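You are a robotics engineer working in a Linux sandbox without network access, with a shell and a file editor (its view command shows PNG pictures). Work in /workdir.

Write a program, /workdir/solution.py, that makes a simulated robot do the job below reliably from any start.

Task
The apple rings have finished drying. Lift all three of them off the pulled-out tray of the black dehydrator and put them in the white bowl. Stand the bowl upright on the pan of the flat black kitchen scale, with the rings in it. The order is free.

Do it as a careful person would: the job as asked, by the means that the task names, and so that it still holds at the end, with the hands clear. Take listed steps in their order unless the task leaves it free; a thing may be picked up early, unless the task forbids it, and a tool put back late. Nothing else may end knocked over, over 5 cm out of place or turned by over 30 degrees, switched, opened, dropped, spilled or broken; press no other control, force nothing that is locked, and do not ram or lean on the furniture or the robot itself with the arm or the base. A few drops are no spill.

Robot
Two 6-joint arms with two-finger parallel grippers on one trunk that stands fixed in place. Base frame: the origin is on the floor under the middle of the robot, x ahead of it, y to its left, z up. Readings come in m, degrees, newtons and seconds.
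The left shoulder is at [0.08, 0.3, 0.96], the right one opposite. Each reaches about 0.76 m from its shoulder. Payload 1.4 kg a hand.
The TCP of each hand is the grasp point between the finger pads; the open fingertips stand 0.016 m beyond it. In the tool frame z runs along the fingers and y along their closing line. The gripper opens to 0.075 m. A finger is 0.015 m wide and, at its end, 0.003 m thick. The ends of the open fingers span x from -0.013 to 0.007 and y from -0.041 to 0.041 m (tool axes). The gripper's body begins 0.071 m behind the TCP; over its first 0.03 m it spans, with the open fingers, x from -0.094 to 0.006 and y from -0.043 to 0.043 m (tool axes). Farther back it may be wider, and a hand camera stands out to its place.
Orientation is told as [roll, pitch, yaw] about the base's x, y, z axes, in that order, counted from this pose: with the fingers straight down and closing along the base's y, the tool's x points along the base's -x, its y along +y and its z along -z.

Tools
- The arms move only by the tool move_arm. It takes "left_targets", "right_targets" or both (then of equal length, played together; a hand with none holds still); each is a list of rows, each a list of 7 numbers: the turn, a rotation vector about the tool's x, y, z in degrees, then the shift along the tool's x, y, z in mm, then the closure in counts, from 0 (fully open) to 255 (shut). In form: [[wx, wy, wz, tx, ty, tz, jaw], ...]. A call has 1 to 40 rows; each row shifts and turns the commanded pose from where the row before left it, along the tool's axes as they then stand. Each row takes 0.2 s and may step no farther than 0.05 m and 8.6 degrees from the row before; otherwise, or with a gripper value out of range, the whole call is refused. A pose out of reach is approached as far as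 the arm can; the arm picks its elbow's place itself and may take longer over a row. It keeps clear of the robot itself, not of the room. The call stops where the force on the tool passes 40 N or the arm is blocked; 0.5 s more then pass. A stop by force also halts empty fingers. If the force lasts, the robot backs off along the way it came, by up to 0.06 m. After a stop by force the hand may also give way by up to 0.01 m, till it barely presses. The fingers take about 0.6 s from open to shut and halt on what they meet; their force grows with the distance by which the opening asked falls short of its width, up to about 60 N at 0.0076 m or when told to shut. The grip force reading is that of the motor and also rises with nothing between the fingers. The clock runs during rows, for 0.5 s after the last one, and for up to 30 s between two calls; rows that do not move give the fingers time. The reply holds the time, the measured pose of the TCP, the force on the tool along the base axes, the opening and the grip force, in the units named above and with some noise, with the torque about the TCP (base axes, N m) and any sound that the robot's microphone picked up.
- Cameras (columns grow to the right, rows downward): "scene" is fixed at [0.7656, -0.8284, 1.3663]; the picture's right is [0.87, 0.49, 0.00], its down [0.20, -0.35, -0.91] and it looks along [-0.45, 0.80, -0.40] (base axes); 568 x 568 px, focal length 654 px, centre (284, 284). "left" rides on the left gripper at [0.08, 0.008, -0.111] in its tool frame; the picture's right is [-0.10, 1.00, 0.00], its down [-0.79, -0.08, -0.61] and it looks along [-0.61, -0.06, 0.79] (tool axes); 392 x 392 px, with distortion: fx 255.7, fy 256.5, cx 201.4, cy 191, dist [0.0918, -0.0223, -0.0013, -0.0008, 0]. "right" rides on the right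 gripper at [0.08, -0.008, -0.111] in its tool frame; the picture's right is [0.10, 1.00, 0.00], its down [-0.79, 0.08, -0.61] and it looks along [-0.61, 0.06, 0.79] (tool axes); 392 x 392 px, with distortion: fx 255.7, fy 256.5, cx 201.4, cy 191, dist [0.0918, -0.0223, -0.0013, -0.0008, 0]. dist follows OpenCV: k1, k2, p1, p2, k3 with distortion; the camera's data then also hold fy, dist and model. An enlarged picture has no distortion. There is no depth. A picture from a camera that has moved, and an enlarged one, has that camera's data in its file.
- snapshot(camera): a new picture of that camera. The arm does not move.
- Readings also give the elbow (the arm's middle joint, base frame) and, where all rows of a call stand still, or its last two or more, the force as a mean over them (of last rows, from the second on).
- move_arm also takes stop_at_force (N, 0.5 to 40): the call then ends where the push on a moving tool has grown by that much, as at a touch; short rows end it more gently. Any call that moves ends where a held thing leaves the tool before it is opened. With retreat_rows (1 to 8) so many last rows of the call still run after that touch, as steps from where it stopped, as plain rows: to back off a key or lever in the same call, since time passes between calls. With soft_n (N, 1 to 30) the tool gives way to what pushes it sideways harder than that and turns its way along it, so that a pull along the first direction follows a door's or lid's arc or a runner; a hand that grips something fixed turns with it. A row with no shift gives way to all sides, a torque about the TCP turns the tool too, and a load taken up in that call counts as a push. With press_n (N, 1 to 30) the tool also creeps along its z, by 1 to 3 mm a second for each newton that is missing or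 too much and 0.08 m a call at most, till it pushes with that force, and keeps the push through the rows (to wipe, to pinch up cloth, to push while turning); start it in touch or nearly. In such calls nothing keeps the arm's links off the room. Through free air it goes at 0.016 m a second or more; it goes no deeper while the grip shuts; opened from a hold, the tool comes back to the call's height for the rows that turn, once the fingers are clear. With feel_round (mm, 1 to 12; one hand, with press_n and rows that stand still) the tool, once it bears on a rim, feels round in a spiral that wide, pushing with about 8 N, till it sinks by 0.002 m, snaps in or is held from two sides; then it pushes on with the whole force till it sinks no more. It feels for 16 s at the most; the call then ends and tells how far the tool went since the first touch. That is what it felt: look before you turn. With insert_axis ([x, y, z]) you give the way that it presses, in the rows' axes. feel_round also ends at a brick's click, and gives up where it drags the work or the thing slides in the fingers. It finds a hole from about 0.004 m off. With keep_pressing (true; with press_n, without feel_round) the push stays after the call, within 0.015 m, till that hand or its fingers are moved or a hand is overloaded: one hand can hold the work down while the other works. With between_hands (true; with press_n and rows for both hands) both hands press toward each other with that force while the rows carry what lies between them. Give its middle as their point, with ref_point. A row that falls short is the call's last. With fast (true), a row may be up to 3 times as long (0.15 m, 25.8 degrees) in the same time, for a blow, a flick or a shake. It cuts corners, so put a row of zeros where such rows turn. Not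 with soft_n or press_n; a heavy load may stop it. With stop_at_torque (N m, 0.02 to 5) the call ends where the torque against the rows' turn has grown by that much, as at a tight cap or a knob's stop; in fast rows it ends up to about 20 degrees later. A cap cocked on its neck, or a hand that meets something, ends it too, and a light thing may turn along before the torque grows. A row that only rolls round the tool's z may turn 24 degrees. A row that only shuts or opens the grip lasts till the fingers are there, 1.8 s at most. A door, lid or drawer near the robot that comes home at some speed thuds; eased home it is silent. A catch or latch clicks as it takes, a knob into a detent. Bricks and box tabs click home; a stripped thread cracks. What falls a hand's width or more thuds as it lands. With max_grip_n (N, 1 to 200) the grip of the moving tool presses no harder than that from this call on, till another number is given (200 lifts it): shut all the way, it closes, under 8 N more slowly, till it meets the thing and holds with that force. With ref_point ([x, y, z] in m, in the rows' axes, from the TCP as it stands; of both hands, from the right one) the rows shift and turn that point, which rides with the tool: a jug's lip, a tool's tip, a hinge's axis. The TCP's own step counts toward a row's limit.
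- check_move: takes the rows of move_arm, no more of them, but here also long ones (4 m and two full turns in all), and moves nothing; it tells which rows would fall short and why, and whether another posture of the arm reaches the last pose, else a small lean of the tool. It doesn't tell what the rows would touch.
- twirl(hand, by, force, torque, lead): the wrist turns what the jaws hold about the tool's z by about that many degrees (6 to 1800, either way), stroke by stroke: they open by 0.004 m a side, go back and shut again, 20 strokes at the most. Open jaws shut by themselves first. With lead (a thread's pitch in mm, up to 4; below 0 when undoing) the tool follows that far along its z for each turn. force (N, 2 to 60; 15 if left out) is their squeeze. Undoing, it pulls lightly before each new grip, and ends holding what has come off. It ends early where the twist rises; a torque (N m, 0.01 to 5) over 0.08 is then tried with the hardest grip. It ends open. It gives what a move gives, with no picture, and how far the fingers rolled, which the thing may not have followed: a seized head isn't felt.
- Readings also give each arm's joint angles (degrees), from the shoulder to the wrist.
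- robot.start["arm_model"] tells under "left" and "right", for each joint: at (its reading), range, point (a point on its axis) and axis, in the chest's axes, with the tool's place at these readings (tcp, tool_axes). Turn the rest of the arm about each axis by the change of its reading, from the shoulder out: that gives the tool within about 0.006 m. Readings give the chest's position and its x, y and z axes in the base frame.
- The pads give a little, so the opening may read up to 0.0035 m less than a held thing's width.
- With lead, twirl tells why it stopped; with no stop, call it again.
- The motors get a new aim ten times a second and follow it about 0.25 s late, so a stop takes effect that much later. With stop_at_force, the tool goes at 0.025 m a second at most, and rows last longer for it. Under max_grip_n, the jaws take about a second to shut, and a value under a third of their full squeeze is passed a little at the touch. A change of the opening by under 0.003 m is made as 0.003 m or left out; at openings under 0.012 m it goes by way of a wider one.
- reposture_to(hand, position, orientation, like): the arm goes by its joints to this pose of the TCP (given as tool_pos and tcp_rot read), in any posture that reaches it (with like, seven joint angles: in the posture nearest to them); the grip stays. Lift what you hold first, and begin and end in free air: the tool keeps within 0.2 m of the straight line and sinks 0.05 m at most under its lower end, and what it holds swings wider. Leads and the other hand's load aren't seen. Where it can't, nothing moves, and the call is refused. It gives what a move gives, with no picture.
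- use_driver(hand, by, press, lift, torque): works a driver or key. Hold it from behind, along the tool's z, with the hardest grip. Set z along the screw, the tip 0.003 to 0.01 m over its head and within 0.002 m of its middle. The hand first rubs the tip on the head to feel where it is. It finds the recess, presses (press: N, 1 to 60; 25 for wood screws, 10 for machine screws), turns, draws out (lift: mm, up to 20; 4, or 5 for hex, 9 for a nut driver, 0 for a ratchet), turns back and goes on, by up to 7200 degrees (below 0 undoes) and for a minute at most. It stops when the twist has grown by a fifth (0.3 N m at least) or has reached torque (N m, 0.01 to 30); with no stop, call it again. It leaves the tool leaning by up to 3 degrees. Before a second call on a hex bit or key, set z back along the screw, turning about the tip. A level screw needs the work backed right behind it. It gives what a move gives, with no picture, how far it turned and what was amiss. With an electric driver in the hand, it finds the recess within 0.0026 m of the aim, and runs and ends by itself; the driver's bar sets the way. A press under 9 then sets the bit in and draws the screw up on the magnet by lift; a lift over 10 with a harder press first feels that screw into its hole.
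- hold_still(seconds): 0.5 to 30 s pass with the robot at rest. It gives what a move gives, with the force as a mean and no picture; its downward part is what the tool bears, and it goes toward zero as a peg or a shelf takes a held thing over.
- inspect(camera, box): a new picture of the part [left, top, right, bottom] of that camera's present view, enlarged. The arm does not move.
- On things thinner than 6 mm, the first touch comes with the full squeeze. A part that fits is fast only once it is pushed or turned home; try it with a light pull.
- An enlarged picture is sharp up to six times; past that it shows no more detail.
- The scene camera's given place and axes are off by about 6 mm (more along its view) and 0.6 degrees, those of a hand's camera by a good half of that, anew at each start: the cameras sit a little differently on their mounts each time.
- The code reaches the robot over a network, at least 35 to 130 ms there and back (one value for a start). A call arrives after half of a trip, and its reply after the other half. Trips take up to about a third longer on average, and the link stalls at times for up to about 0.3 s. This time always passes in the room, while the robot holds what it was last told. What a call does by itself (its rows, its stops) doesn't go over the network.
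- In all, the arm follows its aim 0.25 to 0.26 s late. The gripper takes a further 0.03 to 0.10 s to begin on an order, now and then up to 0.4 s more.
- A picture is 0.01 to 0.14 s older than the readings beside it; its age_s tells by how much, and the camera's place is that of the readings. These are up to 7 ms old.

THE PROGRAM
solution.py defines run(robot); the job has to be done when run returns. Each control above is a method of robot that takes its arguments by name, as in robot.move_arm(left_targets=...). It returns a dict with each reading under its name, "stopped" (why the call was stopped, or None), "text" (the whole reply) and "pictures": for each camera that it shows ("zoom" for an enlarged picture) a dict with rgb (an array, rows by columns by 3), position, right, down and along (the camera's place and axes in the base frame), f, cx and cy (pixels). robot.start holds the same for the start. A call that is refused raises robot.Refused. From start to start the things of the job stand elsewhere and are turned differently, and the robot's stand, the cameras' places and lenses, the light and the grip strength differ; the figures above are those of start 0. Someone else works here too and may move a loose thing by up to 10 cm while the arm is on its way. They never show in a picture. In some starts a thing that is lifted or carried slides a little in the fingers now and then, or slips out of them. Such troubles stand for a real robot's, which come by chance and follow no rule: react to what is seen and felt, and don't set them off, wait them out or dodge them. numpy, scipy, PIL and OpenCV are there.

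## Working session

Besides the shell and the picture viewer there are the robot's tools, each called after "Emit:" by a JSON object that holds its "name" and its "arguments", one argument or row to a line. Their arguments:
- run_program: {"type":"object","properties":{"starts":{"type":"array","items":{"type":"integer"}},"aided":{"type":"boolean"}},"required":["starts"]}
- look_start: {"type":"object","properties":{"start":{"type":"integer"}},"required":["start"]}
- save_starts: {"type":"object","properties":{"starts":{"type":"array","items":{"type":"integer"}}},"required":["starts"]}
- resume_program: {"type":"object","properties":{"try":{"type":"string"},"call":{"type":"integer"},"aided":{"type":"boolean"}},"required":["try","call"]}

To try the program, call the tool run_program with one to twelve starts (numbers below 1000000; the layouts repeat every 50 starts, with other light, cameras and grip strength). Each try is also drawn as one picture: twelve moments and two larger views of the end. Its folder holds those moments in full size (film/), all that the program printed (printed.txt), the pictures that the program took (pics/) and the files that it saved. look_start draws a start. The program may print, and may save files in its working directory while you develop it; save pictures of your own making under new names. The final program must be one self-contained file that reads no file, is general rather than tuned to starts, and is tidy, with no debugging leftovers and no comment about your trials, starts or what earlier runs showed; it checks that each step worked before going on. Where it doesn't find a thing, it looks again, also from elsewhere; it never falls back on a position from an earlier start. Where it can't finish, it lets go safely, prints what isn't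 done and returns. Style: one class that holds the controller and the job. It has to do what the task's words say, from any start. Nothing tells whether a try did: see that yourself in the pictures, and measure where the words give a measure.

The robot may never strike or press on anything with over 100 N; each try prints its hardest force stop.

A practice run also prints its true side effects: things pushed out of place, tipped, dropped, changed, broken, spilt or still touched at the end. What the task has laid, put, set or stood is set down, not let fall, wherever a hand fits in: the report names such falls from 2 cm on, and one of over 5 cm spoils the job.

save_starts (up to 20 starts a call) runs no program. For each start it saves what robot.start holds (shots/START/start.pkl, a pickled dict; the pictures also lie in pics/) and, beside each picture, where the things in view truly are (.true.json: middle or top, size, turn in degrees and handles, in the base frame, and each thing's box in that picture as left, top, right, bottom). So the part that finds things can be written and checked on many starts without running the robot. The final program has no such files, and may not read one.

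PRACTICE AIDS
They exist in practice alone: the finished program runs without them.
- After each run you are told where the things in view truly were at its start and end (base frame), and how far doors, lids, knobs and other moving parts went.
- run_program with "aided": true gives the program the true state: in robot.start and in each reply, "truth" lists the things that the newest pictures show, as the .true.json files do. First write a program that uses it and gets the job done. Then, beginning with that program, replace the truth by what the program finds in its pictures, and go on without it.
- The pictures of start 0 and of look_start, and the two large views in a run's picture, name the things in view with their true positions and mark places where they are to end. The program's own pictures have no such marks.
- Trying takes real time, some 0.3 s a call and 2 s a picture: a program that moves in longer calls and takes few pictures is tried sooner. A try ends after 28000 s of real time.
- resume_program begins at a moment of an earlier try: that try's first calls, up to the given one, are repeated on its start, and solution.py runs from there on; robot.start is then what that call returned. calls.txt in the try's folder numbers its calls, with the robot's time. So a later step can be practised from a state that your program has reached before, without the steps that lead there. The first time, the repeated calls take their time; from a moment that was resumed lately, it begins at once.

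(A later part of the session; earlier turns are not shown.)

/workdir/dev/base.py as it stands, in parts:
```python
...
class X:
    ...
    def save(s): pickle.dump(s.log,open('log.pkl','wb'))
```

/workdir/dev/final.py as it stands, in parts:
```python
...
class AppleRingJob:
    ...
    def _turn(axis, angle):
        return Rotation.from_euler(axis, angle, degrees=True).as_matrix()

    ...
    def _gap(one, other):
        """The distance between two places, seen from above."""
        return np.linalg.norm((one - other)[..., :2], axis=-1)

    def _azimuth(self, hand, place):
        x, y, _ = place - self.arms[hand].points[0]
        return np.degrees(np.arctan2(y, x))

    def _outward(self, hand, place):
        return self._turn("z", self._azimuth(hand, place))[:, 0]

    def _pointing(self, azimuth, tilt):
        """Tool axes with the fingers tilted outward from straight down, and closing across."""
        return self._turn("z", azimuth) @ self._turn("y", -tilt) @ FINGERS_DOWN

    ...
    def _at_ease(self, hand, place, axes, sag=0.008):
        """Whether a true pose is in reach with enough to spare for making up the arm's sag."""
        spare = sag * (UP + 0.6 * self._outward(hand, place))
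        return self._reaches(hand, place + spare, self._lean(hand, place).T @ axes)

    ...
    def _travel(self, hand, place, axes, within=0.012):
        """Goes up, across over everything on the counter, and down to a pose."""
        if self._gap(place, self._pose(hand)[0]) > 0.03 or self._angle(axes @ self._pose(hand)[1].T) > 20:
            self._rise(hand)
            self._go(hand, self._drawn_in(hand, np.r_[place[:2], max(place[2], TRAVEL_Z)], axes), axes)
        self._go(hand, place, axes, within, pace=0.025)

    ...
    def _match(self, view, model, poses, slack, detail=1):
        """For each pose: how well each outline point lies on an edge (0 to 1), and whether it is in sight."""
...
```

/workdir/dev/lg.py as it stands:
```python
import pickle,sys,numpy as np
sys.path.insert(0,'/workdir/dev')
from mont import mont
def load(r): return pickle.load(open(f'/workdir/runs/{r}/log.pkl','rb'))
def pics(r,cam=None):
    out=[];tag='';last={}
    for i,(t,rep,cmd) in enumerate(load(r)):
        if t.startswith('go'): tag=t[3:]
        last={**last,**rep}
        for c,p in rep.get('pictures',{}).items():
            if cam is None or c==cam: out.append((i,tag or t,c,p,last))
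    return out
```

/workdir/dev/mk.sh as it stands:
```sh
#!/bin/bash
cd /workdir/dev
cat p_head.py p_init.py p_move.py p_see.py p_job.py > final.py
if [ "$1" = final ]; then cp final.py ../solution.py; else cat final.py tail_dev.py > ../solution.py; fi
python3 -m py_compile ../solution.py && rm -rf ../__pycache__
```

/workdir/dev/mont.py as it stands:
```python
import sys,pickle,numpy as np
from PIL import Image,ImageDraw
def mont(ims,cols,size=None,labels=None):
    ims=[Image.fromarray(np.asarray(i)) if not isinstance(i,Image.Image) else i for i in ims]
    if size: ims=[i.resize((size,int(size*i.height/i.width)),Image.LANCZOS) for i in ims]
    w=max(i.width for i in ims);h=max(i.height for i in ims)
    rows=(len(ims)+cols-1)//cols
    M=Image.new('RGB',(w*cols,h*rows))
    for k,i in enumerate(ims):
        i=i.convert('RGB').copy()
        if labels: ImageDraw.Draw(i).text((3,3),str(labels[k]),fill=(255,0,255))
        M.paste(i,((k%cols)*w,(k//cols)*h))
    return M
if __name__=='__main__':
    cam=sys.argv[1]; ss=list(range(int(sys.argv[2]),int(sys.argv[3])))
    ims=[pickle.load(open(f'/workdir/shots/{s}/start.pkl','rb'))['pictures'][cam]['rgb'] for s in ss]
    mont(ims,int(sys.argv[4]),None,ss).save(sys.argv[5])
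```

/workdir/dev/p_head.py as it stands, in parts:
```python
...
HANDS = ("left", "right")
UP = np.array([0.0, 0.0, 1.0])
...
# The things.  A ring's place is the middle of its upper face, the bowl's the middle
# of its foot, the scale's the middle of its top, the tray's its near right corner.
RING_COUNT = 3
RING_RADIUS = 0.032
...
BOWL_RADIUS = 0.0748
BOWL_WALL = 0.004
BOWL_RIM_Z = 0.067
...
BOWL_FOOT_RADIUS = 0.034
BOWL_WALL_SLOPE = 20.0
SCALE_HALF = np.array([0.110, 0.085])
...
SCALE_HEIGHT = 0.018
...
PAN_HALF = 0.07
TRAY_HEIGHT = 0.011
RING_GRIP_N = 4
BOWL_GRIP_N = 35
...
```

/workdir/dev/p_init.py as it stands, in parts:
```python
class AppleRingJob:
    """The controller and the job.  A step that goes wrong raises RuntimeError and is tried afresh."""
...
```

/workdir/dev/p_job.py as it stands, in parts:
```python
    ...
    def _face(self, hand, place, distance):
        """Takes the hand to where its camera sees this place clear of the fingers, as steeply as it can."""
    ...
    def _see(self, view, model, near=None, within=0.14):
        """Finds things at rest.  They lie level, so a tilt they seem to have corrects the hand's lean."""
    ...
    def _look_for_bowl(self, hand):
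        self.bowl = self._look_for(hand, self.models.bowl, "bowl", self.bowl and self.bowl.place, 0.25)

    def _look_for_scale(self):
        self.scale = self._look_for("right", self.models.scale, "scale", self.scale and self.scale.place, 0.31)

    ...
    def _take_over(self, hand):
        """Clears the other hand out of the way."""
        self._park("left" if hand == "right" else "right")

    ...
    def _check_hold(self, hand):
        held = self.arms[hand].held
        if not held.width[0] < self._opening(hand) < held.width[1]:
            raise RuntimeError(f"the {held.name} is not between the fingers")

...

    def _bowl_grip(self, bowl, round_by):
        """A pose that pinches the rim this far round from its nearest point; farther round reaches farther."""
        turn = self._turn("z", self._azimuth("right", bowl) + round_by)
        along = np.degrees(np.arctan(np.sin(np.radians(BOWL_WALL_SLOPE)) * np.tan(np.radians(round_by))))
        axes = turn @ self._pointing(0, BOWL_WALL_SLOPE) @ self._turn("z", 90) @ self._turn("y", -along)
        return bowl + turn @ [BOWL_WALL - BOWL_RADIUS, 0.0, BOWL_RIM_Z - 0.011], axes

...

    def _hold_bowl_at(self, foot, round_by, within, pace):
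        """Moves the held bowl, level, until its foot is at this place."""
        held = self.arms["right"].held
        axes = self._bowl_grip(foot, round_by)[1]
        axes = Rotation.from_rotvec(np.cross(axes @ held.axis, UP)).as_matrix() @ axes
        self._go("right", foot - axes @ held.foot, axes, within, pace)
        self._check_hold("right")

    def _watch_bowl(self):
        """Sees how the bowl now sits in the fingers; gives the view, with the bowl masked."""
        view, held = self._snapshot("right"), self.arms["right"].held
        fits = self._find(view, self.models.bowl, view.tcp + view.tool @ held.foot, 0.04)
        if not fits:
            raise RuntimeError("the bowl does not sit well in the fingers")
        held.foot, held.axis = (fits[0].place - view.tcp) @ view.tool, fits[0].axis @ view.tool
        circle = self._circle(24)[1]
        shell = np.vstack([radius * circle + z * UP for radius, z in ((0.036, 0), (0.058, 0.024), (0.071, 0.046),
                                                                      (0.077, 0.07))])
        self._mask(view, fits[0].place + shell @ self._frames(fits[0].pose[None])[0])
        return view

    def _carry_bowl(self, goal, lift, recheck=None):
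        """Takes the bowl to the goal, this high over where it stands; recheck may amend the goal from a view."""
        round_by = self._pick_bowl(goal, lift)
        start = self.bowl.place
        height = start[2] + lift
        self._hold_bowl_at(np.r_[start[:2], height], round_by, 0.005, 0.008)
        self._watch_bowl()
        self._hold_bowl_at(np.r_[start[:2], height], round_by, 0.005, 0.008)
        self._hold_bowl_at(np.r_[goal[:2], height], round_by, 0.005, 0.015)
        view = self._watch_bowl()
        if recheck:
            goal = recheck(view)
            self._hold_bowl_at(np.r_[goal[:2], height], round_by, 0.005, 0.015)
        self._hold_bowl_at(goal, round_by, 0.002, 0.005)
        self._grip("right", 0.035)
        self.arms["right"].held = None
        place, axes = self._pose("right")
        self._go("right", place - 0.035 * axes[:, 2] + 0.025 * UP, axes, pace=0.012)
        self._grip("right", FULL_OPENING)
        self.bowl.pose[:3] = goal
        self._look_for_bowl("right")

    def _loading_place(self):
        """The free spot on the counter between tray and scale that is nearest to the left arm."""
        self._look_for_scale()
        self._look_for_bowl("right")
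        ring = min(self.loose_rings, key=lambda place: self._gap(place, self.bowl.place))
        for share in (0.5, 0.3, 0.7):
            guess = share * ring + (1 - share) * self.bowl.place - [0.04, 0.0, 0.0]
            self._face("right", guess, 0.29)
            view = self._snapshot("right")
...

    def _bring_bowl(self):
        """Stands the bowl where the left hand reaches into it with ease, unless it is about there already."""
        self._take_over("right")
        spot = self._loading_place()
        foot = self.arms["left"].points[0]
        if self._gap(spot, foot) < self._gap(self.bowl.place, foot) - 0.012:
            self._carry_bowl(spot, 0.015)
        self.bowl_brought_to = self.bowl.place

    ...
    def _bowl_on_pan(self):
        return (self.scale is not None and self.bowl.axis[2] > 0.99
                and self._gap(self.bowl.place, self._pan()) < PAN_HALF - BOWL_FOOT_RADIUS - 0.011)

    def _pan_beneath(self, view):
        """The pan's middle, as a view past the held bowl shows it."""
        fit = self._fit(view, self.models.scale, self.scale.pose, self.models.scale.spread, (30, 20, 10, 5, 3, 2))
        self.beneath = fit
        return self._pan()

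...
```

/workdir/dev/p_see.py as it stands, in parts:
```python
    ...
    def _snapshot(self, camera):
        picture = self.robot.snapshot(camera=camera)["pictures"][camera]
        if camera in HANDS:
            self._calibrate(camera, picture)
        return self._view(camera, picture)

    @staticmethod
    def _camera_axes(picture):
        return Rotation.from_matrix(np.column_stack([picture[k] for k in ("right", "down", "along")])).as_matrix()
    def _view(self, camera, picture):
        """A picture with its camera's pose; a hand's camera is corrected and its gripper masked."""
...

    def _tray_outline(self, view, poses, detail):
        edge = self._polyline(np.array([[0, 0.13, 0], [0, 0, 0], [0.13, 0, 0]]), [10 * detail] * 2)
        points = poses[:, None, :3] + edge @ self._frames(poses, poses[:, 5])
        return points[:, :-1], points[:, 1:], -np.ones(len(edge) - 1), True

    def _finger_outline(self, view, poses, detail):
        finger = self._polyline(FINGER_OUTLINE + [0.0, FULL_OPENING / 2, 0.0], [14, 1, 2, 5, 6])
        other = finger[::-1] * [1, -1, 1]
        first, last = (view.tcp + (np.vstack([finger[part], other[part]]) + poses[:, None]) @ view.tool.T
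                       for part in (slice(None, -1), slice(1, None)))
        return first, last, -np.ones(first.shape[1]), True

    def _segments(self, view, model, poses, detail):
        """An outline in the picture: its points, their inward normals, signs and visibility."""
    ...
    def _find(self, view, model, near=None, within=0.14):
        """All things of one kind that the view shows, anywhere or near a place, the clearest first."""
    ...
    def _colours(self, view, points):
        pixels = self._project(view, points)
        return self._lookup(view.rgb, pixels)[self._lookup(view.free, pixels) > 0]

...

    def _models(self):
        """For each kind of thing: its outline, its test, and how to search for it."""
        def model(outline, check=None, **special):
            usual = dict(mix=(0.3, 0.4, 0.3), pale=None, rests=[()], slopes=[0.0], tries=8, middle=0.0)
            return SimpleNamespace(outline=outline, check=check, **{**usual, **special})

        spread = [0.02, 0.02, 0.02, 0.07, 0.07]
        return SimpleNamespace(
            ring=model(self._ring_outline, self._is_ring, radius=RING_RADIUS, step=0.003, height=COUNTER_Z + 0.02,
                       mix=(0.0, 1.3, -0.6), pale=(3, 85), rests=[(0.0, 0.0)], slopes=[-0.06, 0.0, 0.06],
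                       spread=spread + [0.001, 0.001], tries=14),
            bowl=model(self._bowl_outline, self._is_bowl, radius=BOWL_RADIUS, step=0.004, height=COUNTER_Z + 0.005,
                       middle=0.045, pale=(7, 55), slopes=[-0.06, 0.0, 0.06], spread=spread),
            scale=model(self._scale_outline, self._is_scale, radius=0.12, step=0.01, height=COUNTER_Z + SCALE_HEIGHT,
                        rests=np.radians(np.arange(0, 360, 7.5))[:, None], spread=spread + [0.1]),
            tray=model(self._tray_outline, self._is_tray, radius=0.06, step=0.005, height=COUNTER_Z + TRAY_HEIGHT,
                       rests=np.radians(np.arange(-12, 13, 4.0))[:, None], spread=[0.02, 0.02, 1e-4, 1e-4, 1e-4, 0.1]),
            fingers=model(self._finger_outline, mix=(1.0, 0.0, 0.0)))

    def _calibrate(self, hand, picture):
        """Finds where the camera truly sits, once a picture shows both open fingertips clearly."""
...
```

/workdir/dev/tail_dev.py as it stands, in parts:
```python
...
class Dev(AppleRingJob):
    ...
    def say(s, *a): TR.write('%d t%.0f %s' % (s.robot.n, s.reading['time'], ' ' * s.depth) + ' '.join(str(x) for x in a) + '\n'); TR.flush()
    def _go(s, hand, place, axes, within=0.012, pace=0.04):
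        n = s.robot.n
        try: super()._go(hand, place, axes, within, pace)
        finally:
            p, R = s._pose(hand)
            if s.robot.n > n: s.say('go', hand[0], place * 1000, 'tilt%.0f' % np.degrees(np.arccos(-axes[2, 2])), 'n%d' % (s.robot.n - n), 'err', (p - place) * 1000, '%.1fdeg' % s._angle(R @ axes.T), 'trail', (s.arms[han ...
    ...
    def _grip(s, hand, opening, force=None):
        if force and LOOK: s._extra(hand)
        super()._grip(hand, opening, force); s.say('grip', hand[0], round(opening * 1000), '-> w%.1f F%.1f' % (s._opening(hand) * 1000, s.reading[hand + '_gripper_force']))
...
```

```bash
cd /workdir/dev && sed -i 's/height=COUNTER_Z + TRAY_HEIGHT,/height=COUNTER_Z + TRAY_HEIGHT, pale=(9, 50),/' p_see.py && ./mk.sh && cat > /tmp/t.py <<'E'
import sys,time; sys.path.insert(0,'/workdir/dev')
from lg import *; from final import *
import cv2
np.set_printoptions(precision=1,suppress=True,linewidth=170)
ims=[];lab=[]
for s in (0,3,10,13,19,12):
    L=load(f'004_start{s}'); st=L[0][1]; J=AppleRingJob(SimpleNamespace(start=st)); [J._calibrate(h,st['pictures'][h]) for h in HANDS]
    tr=[t for t in L[0][1]['truth'] if 'drying' in t['name']][0]['centre']; c=np.array([tr[0]-.192,tr[1]-.196,.921])
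    for i,tag,cam,p,last in pics(f'004_start{s}','right'):
        if tag in('lookb','corner'):
            J.reading=last; v=J._view(cam,p); b=J._see(v,J.models.bowl); F=J._find(v,J.models.tray,c,.2)
            o=''
            if b:
                B=[t['centre'] for t in last['truth'] if t['name']=='used dish' and 'centre' in t][0]
                for f in F:
                    d=f.place-v.origin; q=v.origin+d*(b[0].place[2]+.011-v.origin[2])/d[2]
                    o+=' %s yaw%.0f s%.2f'%(((q-b[0].place)-(c-B))[:2]*1000,np.degrees(f.pose[5]),f.support)
            print(s,tag,len(b),len(F),o)
            im=np.ascontiguousarray((255*(v.rgb/255)**.7).astype(np.uint8))
            for f in F:
                px,n,sg,sh=J._segments(v,J.models.tray,f.pose[None],1)
                for q in px[0]: cv2.circle(im,tuple(np.round(q).astype(int).tolist()),1,(0,255,0),-1)
            ims.append(im[:220,120:]); lab.append(f'{s} {tag}')
mont(ims,4,400,lab).save('a.png')
E
python3 /tmp/t.py
```

```text
0 lookb 1 1  [5.3 0.8] yaw1 s0.81
0 corner 1 2  [  5. -17.] yaw1 s0.73 [-85.7 -17. ] yaw0 s0.66
3 lookb 1 0 
3 corner 0 0 
10 lookb 1 1  [ 9.3 34.7] yaw-2 s0.65
10 corner 1 2  [ 8.7 13.2] yaw-2 s0.67 [ 32.3 150.7] yaw-2 s0.67
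13 lookb 1 0 
13 corner 1 0 
19 lookb 1 0 
19 corner 1 1  [  5.1 -15.7] yaw0 s0.71
12 lookb 1 1  [ 4.2 20.6] yaw1 s0.69
12 corner 1 0 
```

View /workdir/dev/a.png

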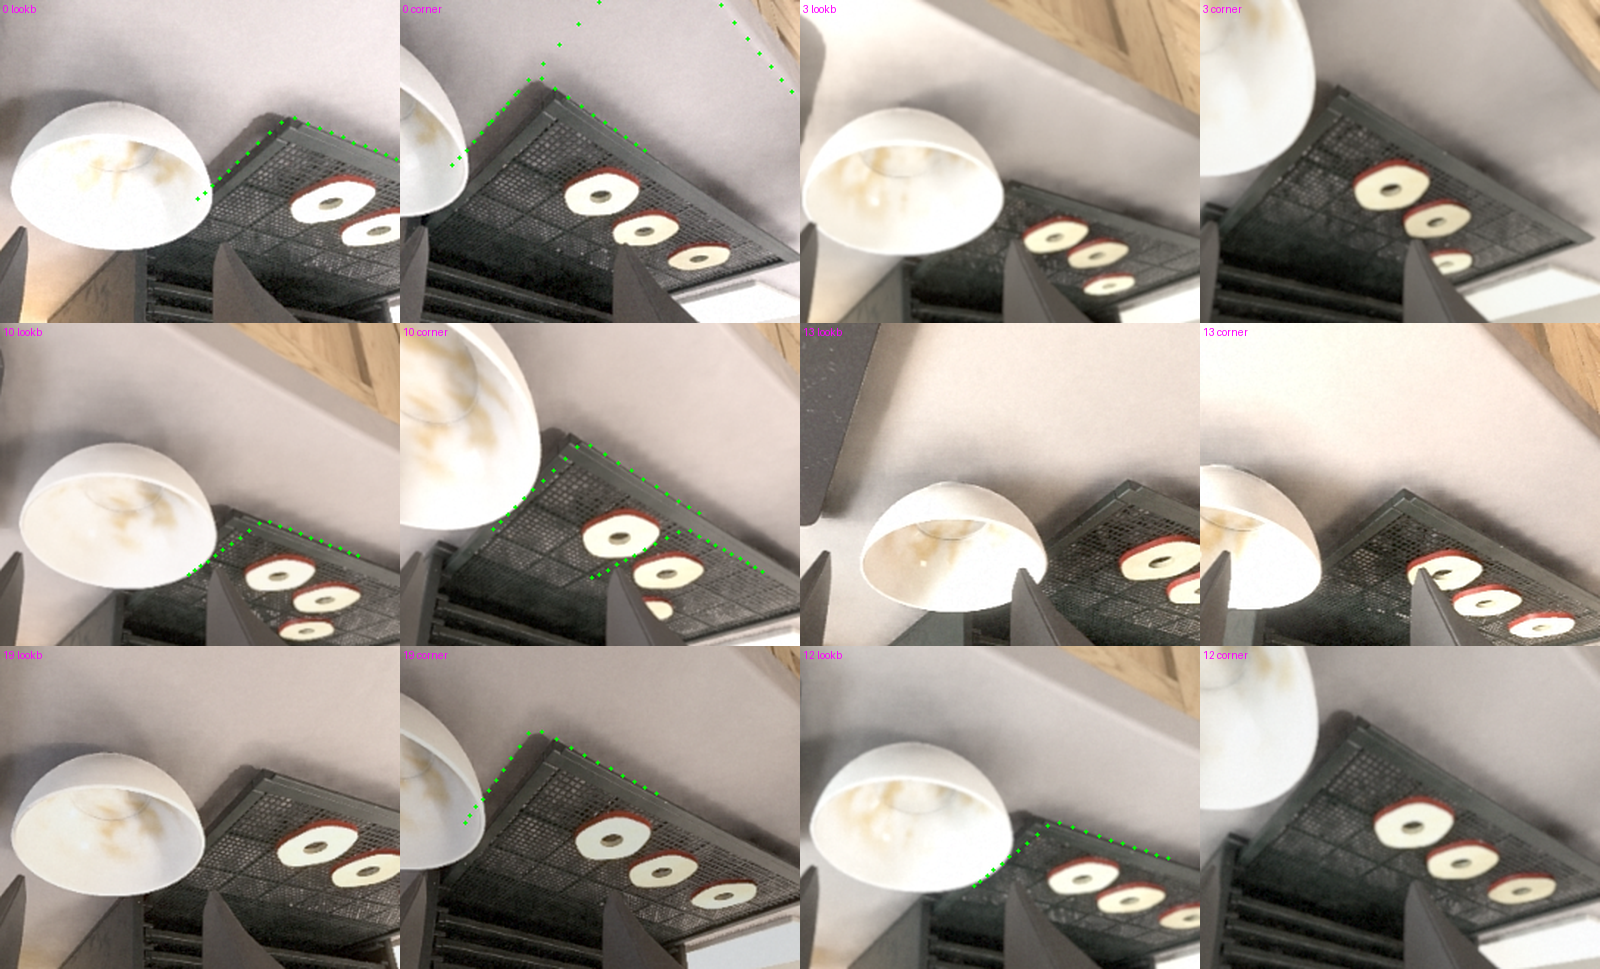

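```bash
cd /workdir/dev && python3 - <<'E'
import re
s=open('p_see.py').read()
def cut(s,a,b):
    i=s.index(a); j=s.index(b,i); return s[:i]+s[j:]
s=cut(s,'    def _tray_outline','    def _finger_outline')
s=cut(s,'    @staticmethod\n    def _is_tray','    def _models')
s=cut(s,'            tray=model(','            fingers=model')
open('p_see.py','w').write(s)
h=open('p_head.py').read()
h=h.replace("TRAY_HEIGHT = 0.011","TRAY_HEIGHT = 0.031").replace("the scale's the middle of its top, the tray's its near right corner.","the scale's the middle of its top.")
open('p_head.py','w').write(h)
s=open('p_job.py').read()
i=s.index('    def _bowl_grip'); j=s.index('    def _watch_bowl')
s=s[:i]+'''    def _bowl_grip(self, bowl):
        """A pose that pinches the near rim: along the wall, or leaning out as far as the reach demands."""
        for tilt in np.arange(BOWL_WALL_SLOPE, 40, 2):
            axes = self._pointing(self._azimuth("right", bowl), tilt) @ self._turn("z", 90)
            place = bowl + (BOWL_WALL - BOWL_RADIUS) * self._outward("right", bowl) + (BOWL_RIM_Z - 0.011) * UP
            if self._at_ease("right", place, axes, sag=0.02):
                break
        return place, axes

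    def _pick_bowl(self):
        self._grip("right", 0.045)
        for _ in range(5):
            bowl = self.bowl.place
            place, axes = self._bowl_grip(bowl)
            self._travel("right", place - 0.035 * axes[:, 2] + 0.02 * UP, axes, within=0.005)
            fits = self._see(self._snapshot("right"), self.models.bowl, bowl)
            if not fits:
                raise RuntimeError("the bowl went out of sight")
            self.bowl = fits[0]
            if np.linalg.norm(self.bowl.place - bowl) < 0.008:
                break
        else:
            raise RuntimeError("the hand does not come to rest over the bowl's rim")
        place, axes = self._bowl_grip(self.bowl.place)
        self._go("right", place, axes, within=0.003, pace=0.012)
        self._grip("right", 0.0, BOWL_GRIP_N)
        self.arms["right"].held = SimpleNamespace(name="bowl", place=place, axes=axes, width=(0.0015, 0.012),
                                                  foot=(self.bowl.place - place) @ axes, axis=UP @ axes)
        self._check_hold("right")

    def _hold_bowl_at(self, foot, within, pace):
        """Moves the held bowl until its foot is at this place, as level as the reach allows."""
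        held = self.arms["right"].held
        azimuth = self._azimuth("right", foot)
        level = self._pointing(azimuth, BOWL_WALL_SLOPE) @ self._turn("z", 90)
        level = Rotation.from_rotvec(np.cross(level @ held.axis, UP)).as_matrix() @ level
        for tilt in range(0, 20, 2):
            axes = self._pointing(azimuth, tilt) @ self._pointing(azimuth, 0).T @ level
            if self._at_ease("right", foot - axes @ held.foot, axes, sag=0.016):
                break
        dip = BOWL_FOOT_RADIUS * np.sin(np.radians(tilt))
        self._go("right", foot + dip * UP - axes @ held.foot, axes, within, pace)
        self._check_hold("right")

'''+s[j:]
s=s.replace("round_by = self._pick_bowl(goal, lift)","self._pick_bowl()").replace(", round_by,",",")
i=s.index('    def _loading_place'); j=s.index('    def _bring_bowl')
s=s[:i]+'''    def _room_by_tray(self):
        """How far the tray's side lies to the left of the bowl's middle, as the left hand sees it."""
        ring = min(self.loose_rings, key=lambda place: self._gap(place, self.bowl.place))
        self._take_over("left")
        self._face("left", 0.4 * ring + 0.6 * self.bowl.place + 0.02 * UP, 0.3)
        view = self._snapshot("left")
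        bowl = (self._see(view, self.models.bowl, self.bowl.place) or [self.bowl])[0].place
        along = min(place[0] for place in self.loose_rings) + np.arange(-0.04, 0.06, 0.004)
        rooms = np.arange(0.04, ring[1] - bowl[1] - RING_RADIUS, 0.002)
        lines = [self._colours(view, np.array([[x, bowl[1] + room, bowl[2] + TRAY_HEIGHT] for x in along]))
                 for room in rooms]
        light = np.array([np.log(np.percentile(line[:, 1], 30) + 5) if len(line) > 8 else np.nan for line in lines])
        steps = np.nan_to_num([light[k - 5:k].mean() - light[k:k + 5].mean() for k in range(5, len(light) - 4)])
        return rooms[5 + steps.argmax()] if steps.max(initial=0) > 0.4 else None

    def _loading_place(self):
        """The free spot beside the tray that is nearest to the left arm; the counter reaches as far as the scale."""
        room = self._room_by_tray()
        self._take_over("right")
        self._look_for_scale()
        self._look_for_bowl("right")
        bowl = self.bowl.place
        scale_axes = self._turn("z", np.degrees(self.scale.pose[5]))[:, :2]
        xs = self.scale.place[0] - SCALE_HALF @ abs(scale_axes[0]) + BOWL_FOOT_RADIUS + np.arange(0, 0.2, 0.004)
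        ys = bowl[1] + (room - BOWL_RADIUS - 0.003 if room else 0.0) - np.arange(0, 0.1, 0.004)
        spots = np.stack(np.meshgrid(xs, ys, self.scale.place[2] - SCALE_HEIGHT), -1).reshape(-1, 3)
        free = np.linalg.norm(np.maximum(abs((spots - self.scale.place) @ scale_axes) - SCALE_HALF, 0), axis=1) > 0.065
        for ring in self.loose_rings:
            free &= self._gap(spots, ring) > 0.13
        spot = min(spots[free], key=lambda spot: self._gap(spot, self.arms["left"].points[0]), default=bowl)
        return np.r_[spot[:2], bowl[2] - SCALE_HEIGHT * self._bowl_on_pan()]

'''+s[j:]
s=s.replace('''        self._take_over("right")
        spot = self._loading_place()''','''        spot = self._loading_place()''')
open('p_job.py','w').write(s)
t=open('tail_dev.py').read()
t=t.replace("    def _pan_beneath","    def _room_by_tray(s):\n        r = super()._room_by_tray(); s.say('ROOM', r, [round(t['centre'][1] - .196, 3) for t in s.robot.truth if 'drying' in t['name']], [t['centre'] for t in s.robot.truth if t['name'] == 'used dish' and 'centre' in t]); return r\n    def _pan_beneath")
open('tail_dev.py','w').write(t)
E
./mk.sh
```

```text
(no output)
```

Emit:
{"name": "run_program", "arguments": {
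  "starts": [1],
  "aided": true
}}

```text
start 1: the program ran to its end; ended at 234 s after 188 calls; force stops 0; side effects: none; picture: runs/007_start1/film.png
truly, at the start (base frame, m): apple ring middle [0.54, 0.195, 0.931], turned -90.0 degrees; apple ring middle [0.54, 0.3, 0.931], turned -90.0 degrees; apple ring middle [0.525, 0.11, 0.931], turned -90.0 degrees; used dish middle [0.473, -0.097, 0.944], turned 93.0 degrees; kitchen scale pan top [0.548, -0.28, 0.928], turned -90.0 degrees; kitchen scale tare button middle [0.444, -0.335, 0.929], slid to -0.0 (shut 0.0, open 0.002); kitchen scale middle [0.53, -0.28, 0.919], turned -90.0 degrees; top left unit drawer middle [0.608, 0.43, 0.781], slid to 0.0 (shut 0.0, open 0.475); bottom drying tray middle [0.657, 0.2, 0.931], turned -180.0 degrees; second left unit drawer middle [0.608, 0.43, 0.637], slid to -0.0 (shut 0.0, open 0.475); right middle cupboard door middle [0.409, -0.495, 0.511], turned to 0.0 degrees (shut 0.0, open 108.0)
truly, at the end (base frame, m): apple ring middle [0.556, -0.279, 0.945], turned -150.0 degrees; used dish top [0.555, -0.275, 0.936], turned 53.0 degrees; apple ring middle [0.555, -0.278, 0.951], turned -174.0 degrees; apple ring middle [0.554, -0.276, 0.939], turned -151.0 degrees; used dish middle [0.555, -0.275, 0.962], turned 53.0 degrees; kitchen scale tare button middle [0.444, -0.335, 0.929], slid to -0.0 (shut 0.0, open 0.002); kitchen scale middle [0.53, -0.28, 0.919], turned -90.0 degrees; bottom drying tray middle [0.657, 0.2, 0.931], turned -180.0 degrees; dehydrator door middle [0.697, 0.2, 1.243], turned to 192.0 degrees (shut 0.0, open 192.0)
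truly, parts that move: kitchen scale tare button slides from 0 (shut) to 2 (open) mm: -0 at the start, -0 to -0 on the way, -0 at the end; top left unit drawer slides from 0 (shut) to 475 (open) mm: 0 at the start, 0 to 0 on the way, 0 at the end; second left unit drawer slides from 0 (shut) to 475 (open) mm: -0 at the start, -0 to -0 on the way, -0 at the end; right middle cupboard door turns from 0 (shut) to 108 (open) degrees: 0 at the start, 0 to 0 on the way, 0 at the end; dehydrator door turns from 0 (shut) to 192 (open) degrees: 192 at the start, 192 to 192 on the way, 192 at the end; left middle cupboard door turns from 0 (shut) to 108 (open) degrees: 0 at the start, 0 to 0 on the way, 0 at the end
Trying again, as the bowl is not between the fingers.
3 True
calls 188 pics 46 t 234.2 cal [True, True]
```

```bash
cd /workdir/runs/007_start1 && ls; cut -c1-210 trace.txt | sed 's/  */ /g' | grep -v "FIND s" | sed -n '1,45p'; echo ...; cut -c1-330 trace.txt | sed 's/  */ /g' | sed -n '/WEIGH/,$p'
```

```text
calls.txt
film
film.png
log.pkl
pics
printed.txt
solution.py
trace.txt
0 t0 _CLEAR_HANDS
1 t2 go l [ 311.7 302.3 1035. ] tilt1 n1 err [-1.5 -0.2 -0.5] 0.2deg trail [1.5 0.2 0.5] w75.0
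2 t4 go l [ 299.9 300. 1055. ] tilt15 n1 err [1.3 1.4 0.2] 0.4deg trail [ 0.2 -1.2 0.3] w75.0
3 t6 go r [ 307.4 -298.2 1035. ] tilt1 n1 err [-1.5 -0.2 -0.1] 0.2deg trail [1.4 0. 0.1] w75.0
4 t7 go r [ 299.9 -300. 1055. ] tilt15 n1 err [0.9 0.8 1. ] 0.7deg trail [ 0.5 -0.8 -0.9] w75.0
6 t10 go r [ 430.2 -110.3 1080. ] tilt25 n1 err [ 1.6 -0.4 -0.3] 1.3deg trail [-1.1 -0.4 -0.6] w75.0
7 t10 FIND r bowl [478.4 -83.5 917.9] s0.93 tilt[-1.9 -3.4] e[ 5.4 13.5 7.9];
7 t10 _LOOK_FOR_RINGS
8 t12 go r [ 299.9 -300. 1055. ] tilt15 n1 err [ 4.3 -3. -1.9] 1.1deg trail [-5.4 2.6 1.3] w75.0
10 t14 go l [ 473.2 221.6 1063.7] tilt25 n1 err [-5.6 -1.7 3.8] 0.5deg trail [ 6. 0.7 -3.3] w75.0
11 t14 FIND l ring [538.7 297.9 933. ] s0.97 tilt[0.4 1.9] e[-1.3 -2.1 -1. ]; [524.1 106.2 926.6] s0.97 tilt[-2.3 1.1] e[-0.9 -3.8 -7.4]; [538.7 193.3 929.8] s0.97 tilt[-0.7 2.1] e[-1.3 -1.7 -4.2]; ('true', 
12 t17 go l [ 411.3 -45.6 1062.5] tilt40 n1 err [ 6.5 2.4 -4.3] 0.8deg trail [-0.5 -1.7 1. ] w75.0
13 t17 FIND l bowl [477.7 -91.1 909.9] s0.93 tilt[-0.8 -1.4] e[ 4.7 5.9 -0.1];
13 t17 _PICK_RING left
14 t19 grip l 75 -> w75.0 F0.1
15 t21 go l [ 470.9 124.2 1049.4] tilt25 n1 err [ 1.1 -1.8 3.2] 0.8deg trail [-1.8 0.6 -2.3] w75.0
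16 t21 FIND l ring [540.6 197.1 933.3] s0.97 tilt[-0. 1.9] e[ 0.6 2.1 -0.7]; [528.2 111.4 927.8] s0.97 tilt[-2.4 1.3] e[ 3.2 1.4 -6.2]; ('true', [0.54, 0.195, 0.931], 1) ('true', [0.54, 0.3, 0.931], 1) ('
17 t22 go l [ 516.6 116.7 1035. ] tilt38 n1 err [ 0.5 -1.7 -6.4] 0.9deg trail [-2.4 2.3 4.1] w75.0
18 t23 go l [516.6 116.7 984.4] tilt38 n1 err [ 0. 1. -3.2] 0.3deg trail [-2.4 1.4 7.3] w75.0
19 t23 FIND l ring [540.9 198.9 933.7] s0.98 tilt[ 1.8 -0.7] e[ 0.9 3.9 -0.3]; [527.7 113.1 929.1] s0.95 tilt[ 0.5 -1.1] e[ 2.7 3.1 -4.9]; ('true', [0.54, 0.195, 0.931], 1) ('true', [0.54, 0.3, 0.931], 1) ('
24 t27 go l [521.9 114.7 960.4] tilt38 n5 err [-0.4 0.2 -2.2] 0.6deg trail [0. 1.2 8.9] w75.0
25 t27 FIND l ring [528.6 110.7 930.4] s0.97 tilt[ 0.2 -0.1] e[ 3.6 0.7 -3.6]; [538.7 196.4 934.6] s0.95 tilt[ 1.9 -0. ] e[-1.3 1.4 0.6]; ('true', [0.54, 0.195, 0.931], 1) ('true', [0.54, 0.3, 0.931], 1) ('
29 t31 go l [522.5 113.2 939.5] tilt38 n4 err [-0.1 0.1 1.5] 0.4deg trail [-1.1 -0.3 -8.8] w75.0
31 t34 grip l 0 -> w59.6 F2.8
34 t36 go l [522.5 113.2 967.5] tilt38 n3 err [-1.2 -0.3 -5.2] 0.7deg trail [ 2.9 -1.2 13.4] w59.6
34 t36 _PUT_RING left
35 t38 go l [508.3 74.4 975.8] tilt40 n1 err [ 1. -0.9 2.8] 0.3deg trail [ 1.9 -0.2 10.6] w59.6
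36 t38 go l [ 509.3 73.5 1015.8] tilt40 n1 err [ 2.2 -0.7 1.3] 0.7deg trail [-0.3 0.5 9.3] w59.6
38 t41 go l [ 457. -77.1 1010.8] tilt34 n2 err [ 2. -0.2 1.6] 0.2deg trail [-2.2 -2.2 -2.2] w59.6
39 t41 FIND l bowl [472.4 -93.6 910.4] s0.89 tilt[ 1.6 -0.6] e[-0.6 3.4 0.4];
44 t47 go l [474.6 -93.9 948.1] tilt36 n5 err [-0.3 -0.1 -1.5] 0.4deg trail [ 1.8 -0.8 8.7] w59.6
45 t48 grip l 68 -> w67.6 F0.1
46 t50 go l [ 438.3 -59.5 1028.8] tilt36 n1 err [ 4.8 -2.3 -2.3] 0.2deg trail [-3.4 2.1 9.2] w67.6
46 t50 _PICK_RING left
47 t52 grip l 75 -> w74.6 F0.1
49 t54 go l [ 480. 203.2 1058.5] tilt25 n2 err [-1.3 0.9 -2.5] 0.6deg trail [-2.8 0.5 -2.6] w74.6
50 t54 FIND l ring [539.6 299.7 934.4] s0.98 tilt[-0.3 1.8] e[-0.4 -0.3 0.4]; [539.2 195.6 931.4] s0.95 tilt[-0. 1.7] e[-0.8 0.6 -2.6]; ('true', [0.54, 0.195, 0.931], 1) ('true', [0.54, 0.3, 0.931], 1)
50 t54 FIND l bowl ('true', [0.473, -0.097, 0.944], 0)
51 t56 go l [ 532.6 200.6 1035. ] tilt38 n1 err [ 2.4 0.2 -9.1] 1.1deg trail [-5.2 0.3 6.5] w74.6
52 t57 go l [532.6 200.6 990.3] tilt38 n1 err [ 0.2 -1.4 -0.3] 0.4deg trail [-5.5 1.6 6.8] w74.6
53 t57 FIND l ring [542.3 197.7 930.6] s0.96 tilt[-1.1 -0.8] e[ 2.3 2.7 -3.4]; ('true', [0.54, 0.195, 0.931], 1) ('true', [0.54, 0.3, 0.931], 1)
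55 t59 go l [534.6 198.3 961.5] tilt38 n2 err [-1.8 0.7 1.9] 0.3deg trail [-1.6 0.4 0.5] w74.6
56 t59 FIND l ring [541.8 195.7 930.4] s0.98 tilt[ 0.2 -0.5] e[ 1.8 0.7 -3.6]; ('true', [0.54, 0.195, 0.931], 1) ('true', [0.54, 0.3, 0.931], 1)
62 t65 go l [535.3 196.9 939.5] tilt38 n6 err [ 0.8 -0.2 1.8] 0.4deg trail [ -5.5 -1.5 -14.4] w74.6
64 t68 grip l 0 -> w58.7 F5.5
...
105 t115 _WEIGH_BOWL
106 t117 go l [ 299.9 300. 1055. ] tilt15 n1 err [ 2.2 -0.5 7.6] 0.9deg trail [-3.5 1.2 -1. ] w71.8
107 t117 FIND s scale ('true', [0.53, -0.28, 0.919], 0)
108 t121 go r [ 432.2 -115.5 1092.7] tilt25 n1 err [-6.1 -0.7 3.8] 0.9deg trail [ 3. 3.1 -1.8] w75.0
109 t121 FIND r scale ('true', [0.53, -0.28, 0.919], 0)
110 t125 go r [ 475.3 -290.1 1092.7] tilt25 n1 err [2.8 3.8 1.8] 0.9deg trail [ 0.1 -0.7 -3.6] w75.0
111 t125 FIND r scale ('true', [0.53, -0.28, 0.919], 0)
112 t129 go r [ 330.5 15.3 1092.7] tilt25 n1 err [ 0. -0.1 -5. ] 0.5deg trail [ 0.1 -0.6 1.3] w75.0
113 t129 FIND r scale ('true', [0.53, -0.28, 0.919], 0)
114 t133 go r [ 453.6 -432.8 1092.7] tilt25 n1 err [ 0.4 -0.5 3.5] 0.9deg trail [-0.3 -0.1 -2.2] w75.0
115 t133 FIND r scale ('true', [0.53, -0.28, 0.919], 0)
116 t137 go r [ 336.7 -160. 1099.4] tilt20 n1 err [-2.1 -0.8 -4.4] 0.9deg trail [1.8 0.6 2.2] w75.0
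117 t137 FIND r scale [ 529.2 -282.5 930. ] s0.84 tilt[1.1 0.5] e[-0.8 -2.5 2. ];
118 t140 go r [ 430.6 -105.3 1075.9] tilt25 n1 err [-3.9 -0.3 1.8] 0.5deg trail [5.7 0.9 0.4] w75.0
119 t140 FIND r bowl [476.1 -91.2 916.4] s0.93 tilt[-0.9 -0.7] e[3.1 5.8 6.4];
119 t140 _CARRY_BOWL
120 t142 grip r 45 -> w45.0 F0.0
121 t145 go r [ 399.5 -130.2 1035. ] tilt20 n1 err [ 6. 0.7 -3. ] 1.5deg trail [-0.7 -0.6 3.1] w45.0
122 t146 go r [ 399.5 -130.2 1024.3] tilt20 n1 err [ 0.3 -0.7 1.2] 0.3deg trail [-1. 0.1 1.9] w45.0
123 t146 FIND r bowl [475.7 -97.1 918.5] s0.94 tilt[-0.5 0.5] e[ 2.7 -0.1 8.5];
125 t149 go r [ 411.2 -127.4 974. ] tilt20 n2 err [-0.7 -0.4 -1.8] 0.5deg trail [ 0.8 0.3 -4.3] w45.0
127 t151 grip r 0 -> w12.7 F29.2
127 t151 !! the bowl is not between the fingers
127 t151 !! the bowl is not between the fingers
127 t151 _CLEAR_HANDS
128 t152 grip l 75 -> w74.8 F0.0
134 t157 go r [ 411.2 -127.4 974. ] tilt20 n6 err [-1.8 -0.9 -2.4] 0.8deg trail [11.3 4.3 16.1] w12.7
135 t158 grip r 43 -> w42.7 F0.1
136 t159 go r [ 417.7 -125.7 1035. ] tilt22 n1 err [4.2 1.5 6.5] 2.0deg trail [-1.2 0.2 2.8] w42.7
137 t160 grip r 75 -> w74.6 F0.1
138 t163 go r [ 299.9 -300. 1055. ] tilt15 n1 err [3.5 3.3 0.9] 0.5deg trail [-4.3 -2.8 0.8] w74.6
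138 t163 _WEIGH_BOWL
139 t164 go r [ 447.5 -274.5 1097.4] tilt25 n1 err [-3.5 -3.6 0.9] 0.3deg trail [-0.8 0.8 -0. ] w74.6
140 t164 FIND r scale ('true', [0.53, -0.28, 0.919], 0)
141 t164 FIND s scale [ 522. -266.5 911. ] s0.75 tilt[-0.1 -0. ] e[ -8. 13.5 -17. ];
142 t169 go r [ 436.8 -262.8 1092.7] tilt25 n1 err [ 1.1 0.8 -5.7] 1.3deg trail [-1.9 0. 5.6] w74.6
143 t169 FIND r scale [ 533.3 -280.5 929.1] s0.85 tilt[1. 0.3] e[ 3.3 -0.5 1.1];
144 t172 go r [ 430.3 -107. 1083. ] tilt25 n1 err [-2.9 -0.9 8.4] 1.3deg trail [ 1. 0.9 -2.8] w74.6
145 t172 FIND r bowl [ 477.6 -100.4 916.3] s0.93 tilt[-0.3 -0.9] e[0.6 6.6 6.3];
145 t172 _CARRY_BOWL
146 t175 grip r 45 -> w44.6 F0.1
147 t178 go r [ 402. -138.5 1035. ] tilt20 n1 err [ 1.9 1.3 -6.3] 1.5deg trail [-0.9 -0.5 3.4] w44.6
148 t178 FIND r bowl [ 479.7 -107.2 918.1] s0.93 tilt[-0.7 0.5] e[ 2.7 -0.2 8.1];
150 t181 go r [ 414.2 -136.1 973.5] tilt20 n2 err [-0.7 0.9 2.1] 0.5deg trail [ 0.8 -2.7 -5.3] w44.6
152 t183 grip r 0 -> w10.9 F32.0
155 t187 go r [ 414.2 -136.1 1007.5] tilt20 n3 err [ 1.3 -1.3 -4.3] 0.8deg trail [12.8 9.1 29.3] w10.9
156 t187 FIND r bowl [ 487.1 -113.2 947.5] s0.65 tilt[-2.3 -0.9] e[4.1 2.8 9.5]; ('true', [0.483, -0.116, 0.972], 2)
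158 t189 go r [ 408.8 -128.2 1010. ] tilt17 n2 err [-0.3 0.2 3.7] 0.5deg trail [12.5 7.6 17.5] w10.9
160 t193 go r [ 481.3 -273.7 1010. ] tilt17 n2 err [0.8 2.1 0.5] 0.7deg trail [14.8 -0. 19.9] w10.9
161 t193 FIND r bowl [ 553.9 -276.2 951.6] s0.65 tilt[ 0.5 -0.6] e[ 1.9 -3.2 7.6]; ('true', [0.552, -0.273, 0.978], 1)
161 t193 beneath [ 553.9 -280.1 930.6]
167 t199 go r [ 481.3 -274.1 988.6] tilt17 n6 err [1.5 0.5 3.1] 0.9deg trail [-2.1 -1.7 -3.1] w10.8
168 t200 grip r 35 -> w34.8 F0.1
169 t202 go r [ 471.6 -273.9 1049.7] tilt18 n1 err [-1.6 0.1 -7.7] 1.6deg trail [-0. -1.8 5. ] w34.8
170 t203 grip r 75 -> w74.8 F0.1
171 t206 go r [ 498.7 -272.5 1091.2] tilt30 n1 err [-1.7 -3.3 6.7] 1.0deg trail [ 1.7 1.9 -3.3] w74.8
172 t206 FIND r bowl [ 555.6 -273.2 933.8] s0.93 tilt[ 0.3 -0.3] e[0.6 1.8 5.8];
173 t208 go r [ 450.9 -273.5 1095.3] tilt25 n1 err [ 6.5 1.7 -3.5] 0.3deg trail [-4.7 0.2 0.1] w74.8
174 t208 FIND r scale ('true', [0.53, -0.28, 0.919], 0)
175 t208 FIND s scale [ 521. -259.9 909.2] s0.63 tilt[0.2 0.7] e[ -9. 20.1 -18.8];
176 t212 go r [ 435.8 -257.4 1092.7] tilt25 n1 err [-5.8 -2.1 -1.5] 1.2deg trail [1.1 2.3 1.6] w74.8
177 t212 FIND r scale ('true', [0.53, -0.28, 0.919], 0)
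178 t215 go r [ 432.2 -115.5 1092.7] tilt25 n1 err [1.8 0. 2.2] 1.5deg trail [-0.8 2.3 -0.6] w74.8
179 t215 FIND r scale ('true', [0.53, -0.28, 0.919], 0)
180 t219 go r [ 475.3 -290.1 1092.7] tilt25 n1 err [-0.8 2.3 0.5] 0.8deg trail [-0. -0. -1.2] w74.8
181 t219 FIND r scale ('true', [0.53, -0.28, 0.919], 0)
182 t223 go r [ 330.5 15.3 1092.7] tilt25 n1 err [-0.6 2.5 1.3] 0.9deg trail [ 0.6 -2.6 -2.5] w74.8
183 t223 FIND r scale ('true', [0.53, -0.28, 0.919], 0)
184 t227 go r [ 453.6 -432.8 1092.7] tilt25 n1 err [ 0.9 -2.2 -1. ] 0.8deg trail [-0.3 -0.3 -1.6] w74.8
185 t227 FIND r scale ('true', [0.53, -0.28, 0.919], 0)
186 t231 go r [ 336.7 -160. 1099.4] tilt20 n1 err [-1.8 -2. -4.5] 0.6deg trail [1.5 1.6 2.9] w74.8
187 t231 FIND r scale [ 544.9 -277.8 913.2] s0.66 tilt[-0.8 4.2] e[ 14.9 2.2 -14.8];
187 t231 _CLEAR_HANDS
188 t234 go r [ 299.9 -300. 1055. ] tilt15 n1 err [-0.9 5. 4. ] 0.4deg trail [ 2.4 -3.4 -1.1] w74.8
```

View /workdir/runs/007_start1/film.png

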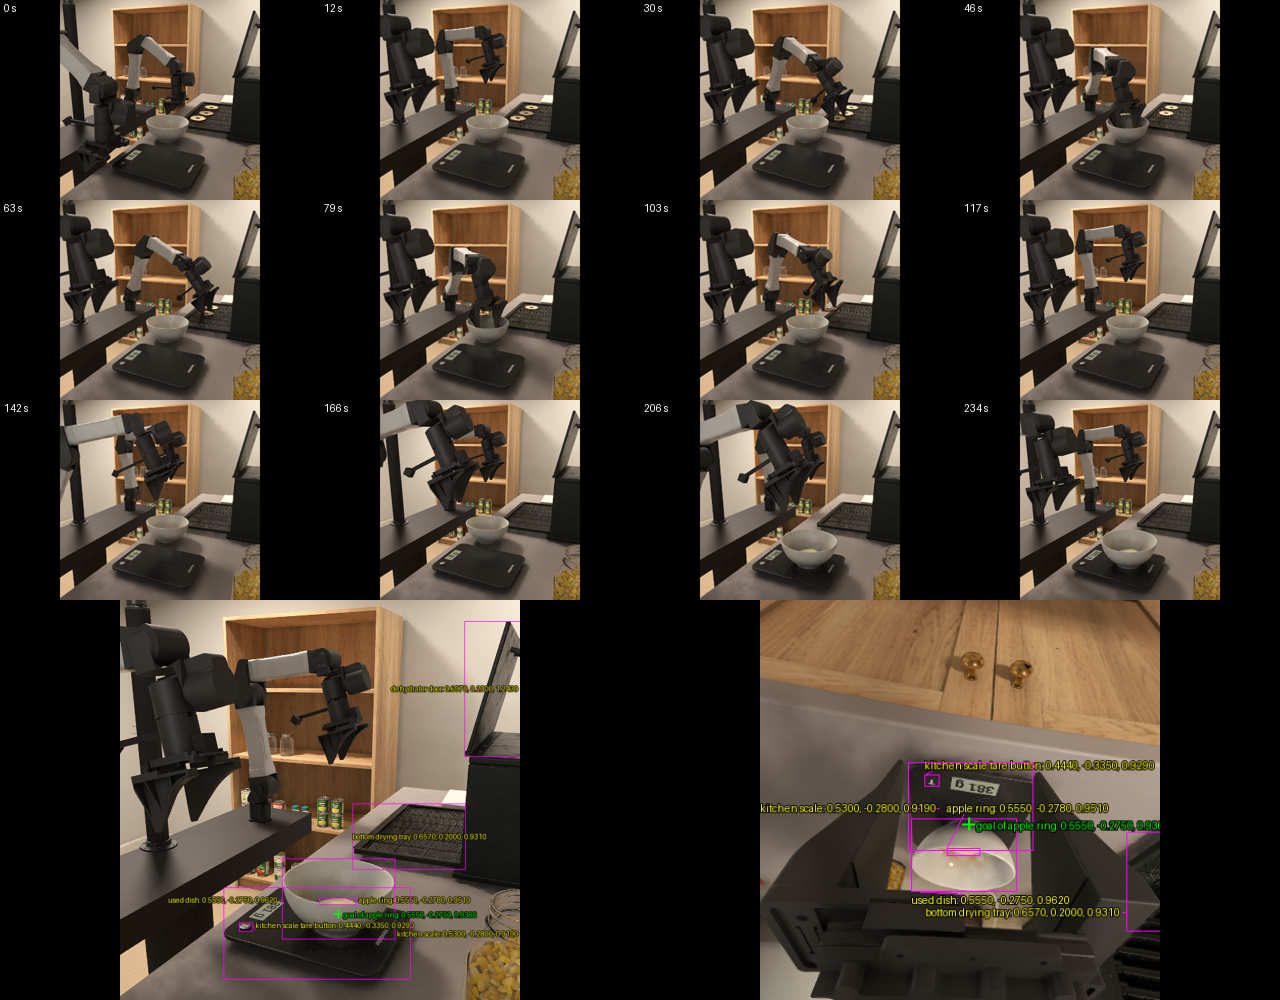

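```bash
cd /workdir/dev && cat > vw.py <<'E'
import sys,pickle,glob; sys.path.insert(0,'/workdir/dev')
import numpy as np,cv2
from types import SimpleNamespace
from mont import mont
import final
np.set_printoptions(precision=1,suppress=True,linewidth=190)
_st=pickle.load(open('/workdir/shots/0/start.pkl','rb')); J=final.AppleRingJob(SimpleNamespace(start=_st))
def finds(run): return pickle.load(open(f'/workdir/runs/{run}/log.pkl','rb'))['finds']
def view(f):
    v=SimpleNamespace(**f['view']); v.rgb=v.rgb.astype(np.float32); v.edges={}; v.free=v.free.copy(); return v
def draw(v,model,poses,gamma=.8):
    im=np.ascontiguousarray((255*(v.rgb/255)**gamma).astype(np.uint8))
    cs,_=cv2.findContours(np.uint8(v.free==0),cv2.RETR_LIST,cv2.CHAIN_APPROX_NONE); cv2.drawContours(im,cs,-1,(60,60,255),1)
    for pose in poses:
        px,n,sg,sh=J._segments(v,model,pose[None],3); h=J._match(v,model,pose[None],2.0,3)[0][0]
        for p,hh,s in zip(px[0],h,sh[0]):
            if s: cv2.circle(im,tuple(np.round(p).astype(int).tolist()),1,(0,200,0) if hh>.4 else (255,0,0),-1)
    return im
def show(items,cols=5,size=330,out='/workdir/dev/a.png'):
    ims=[];lab=[]
    for run,ns in items:
        seen=set()
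        for f in finds(run):
            if f['n'] in ns and f['n'] not in seen:
                seen.add(f['n']); v=view(f); m=getattr(J.models,f['model'],None)
                ims.append(draw(v,m,[p for p,s in f['fits']])); lab.append(f"{run} {f['n']} {f['model']}")
    mont(ims,cols,size,lab).save(out)
if __name__=='__main__':
    show([(a.split(':')[0],[int(x) for x in a.split(':')[1].split(',')]) for a in sys.argv[1:]])
E
python3 vw.py 007_start1:25,30,39,63,107,111,117,126,140,151,156,161,172,174,187
```

```text
(no output)
```

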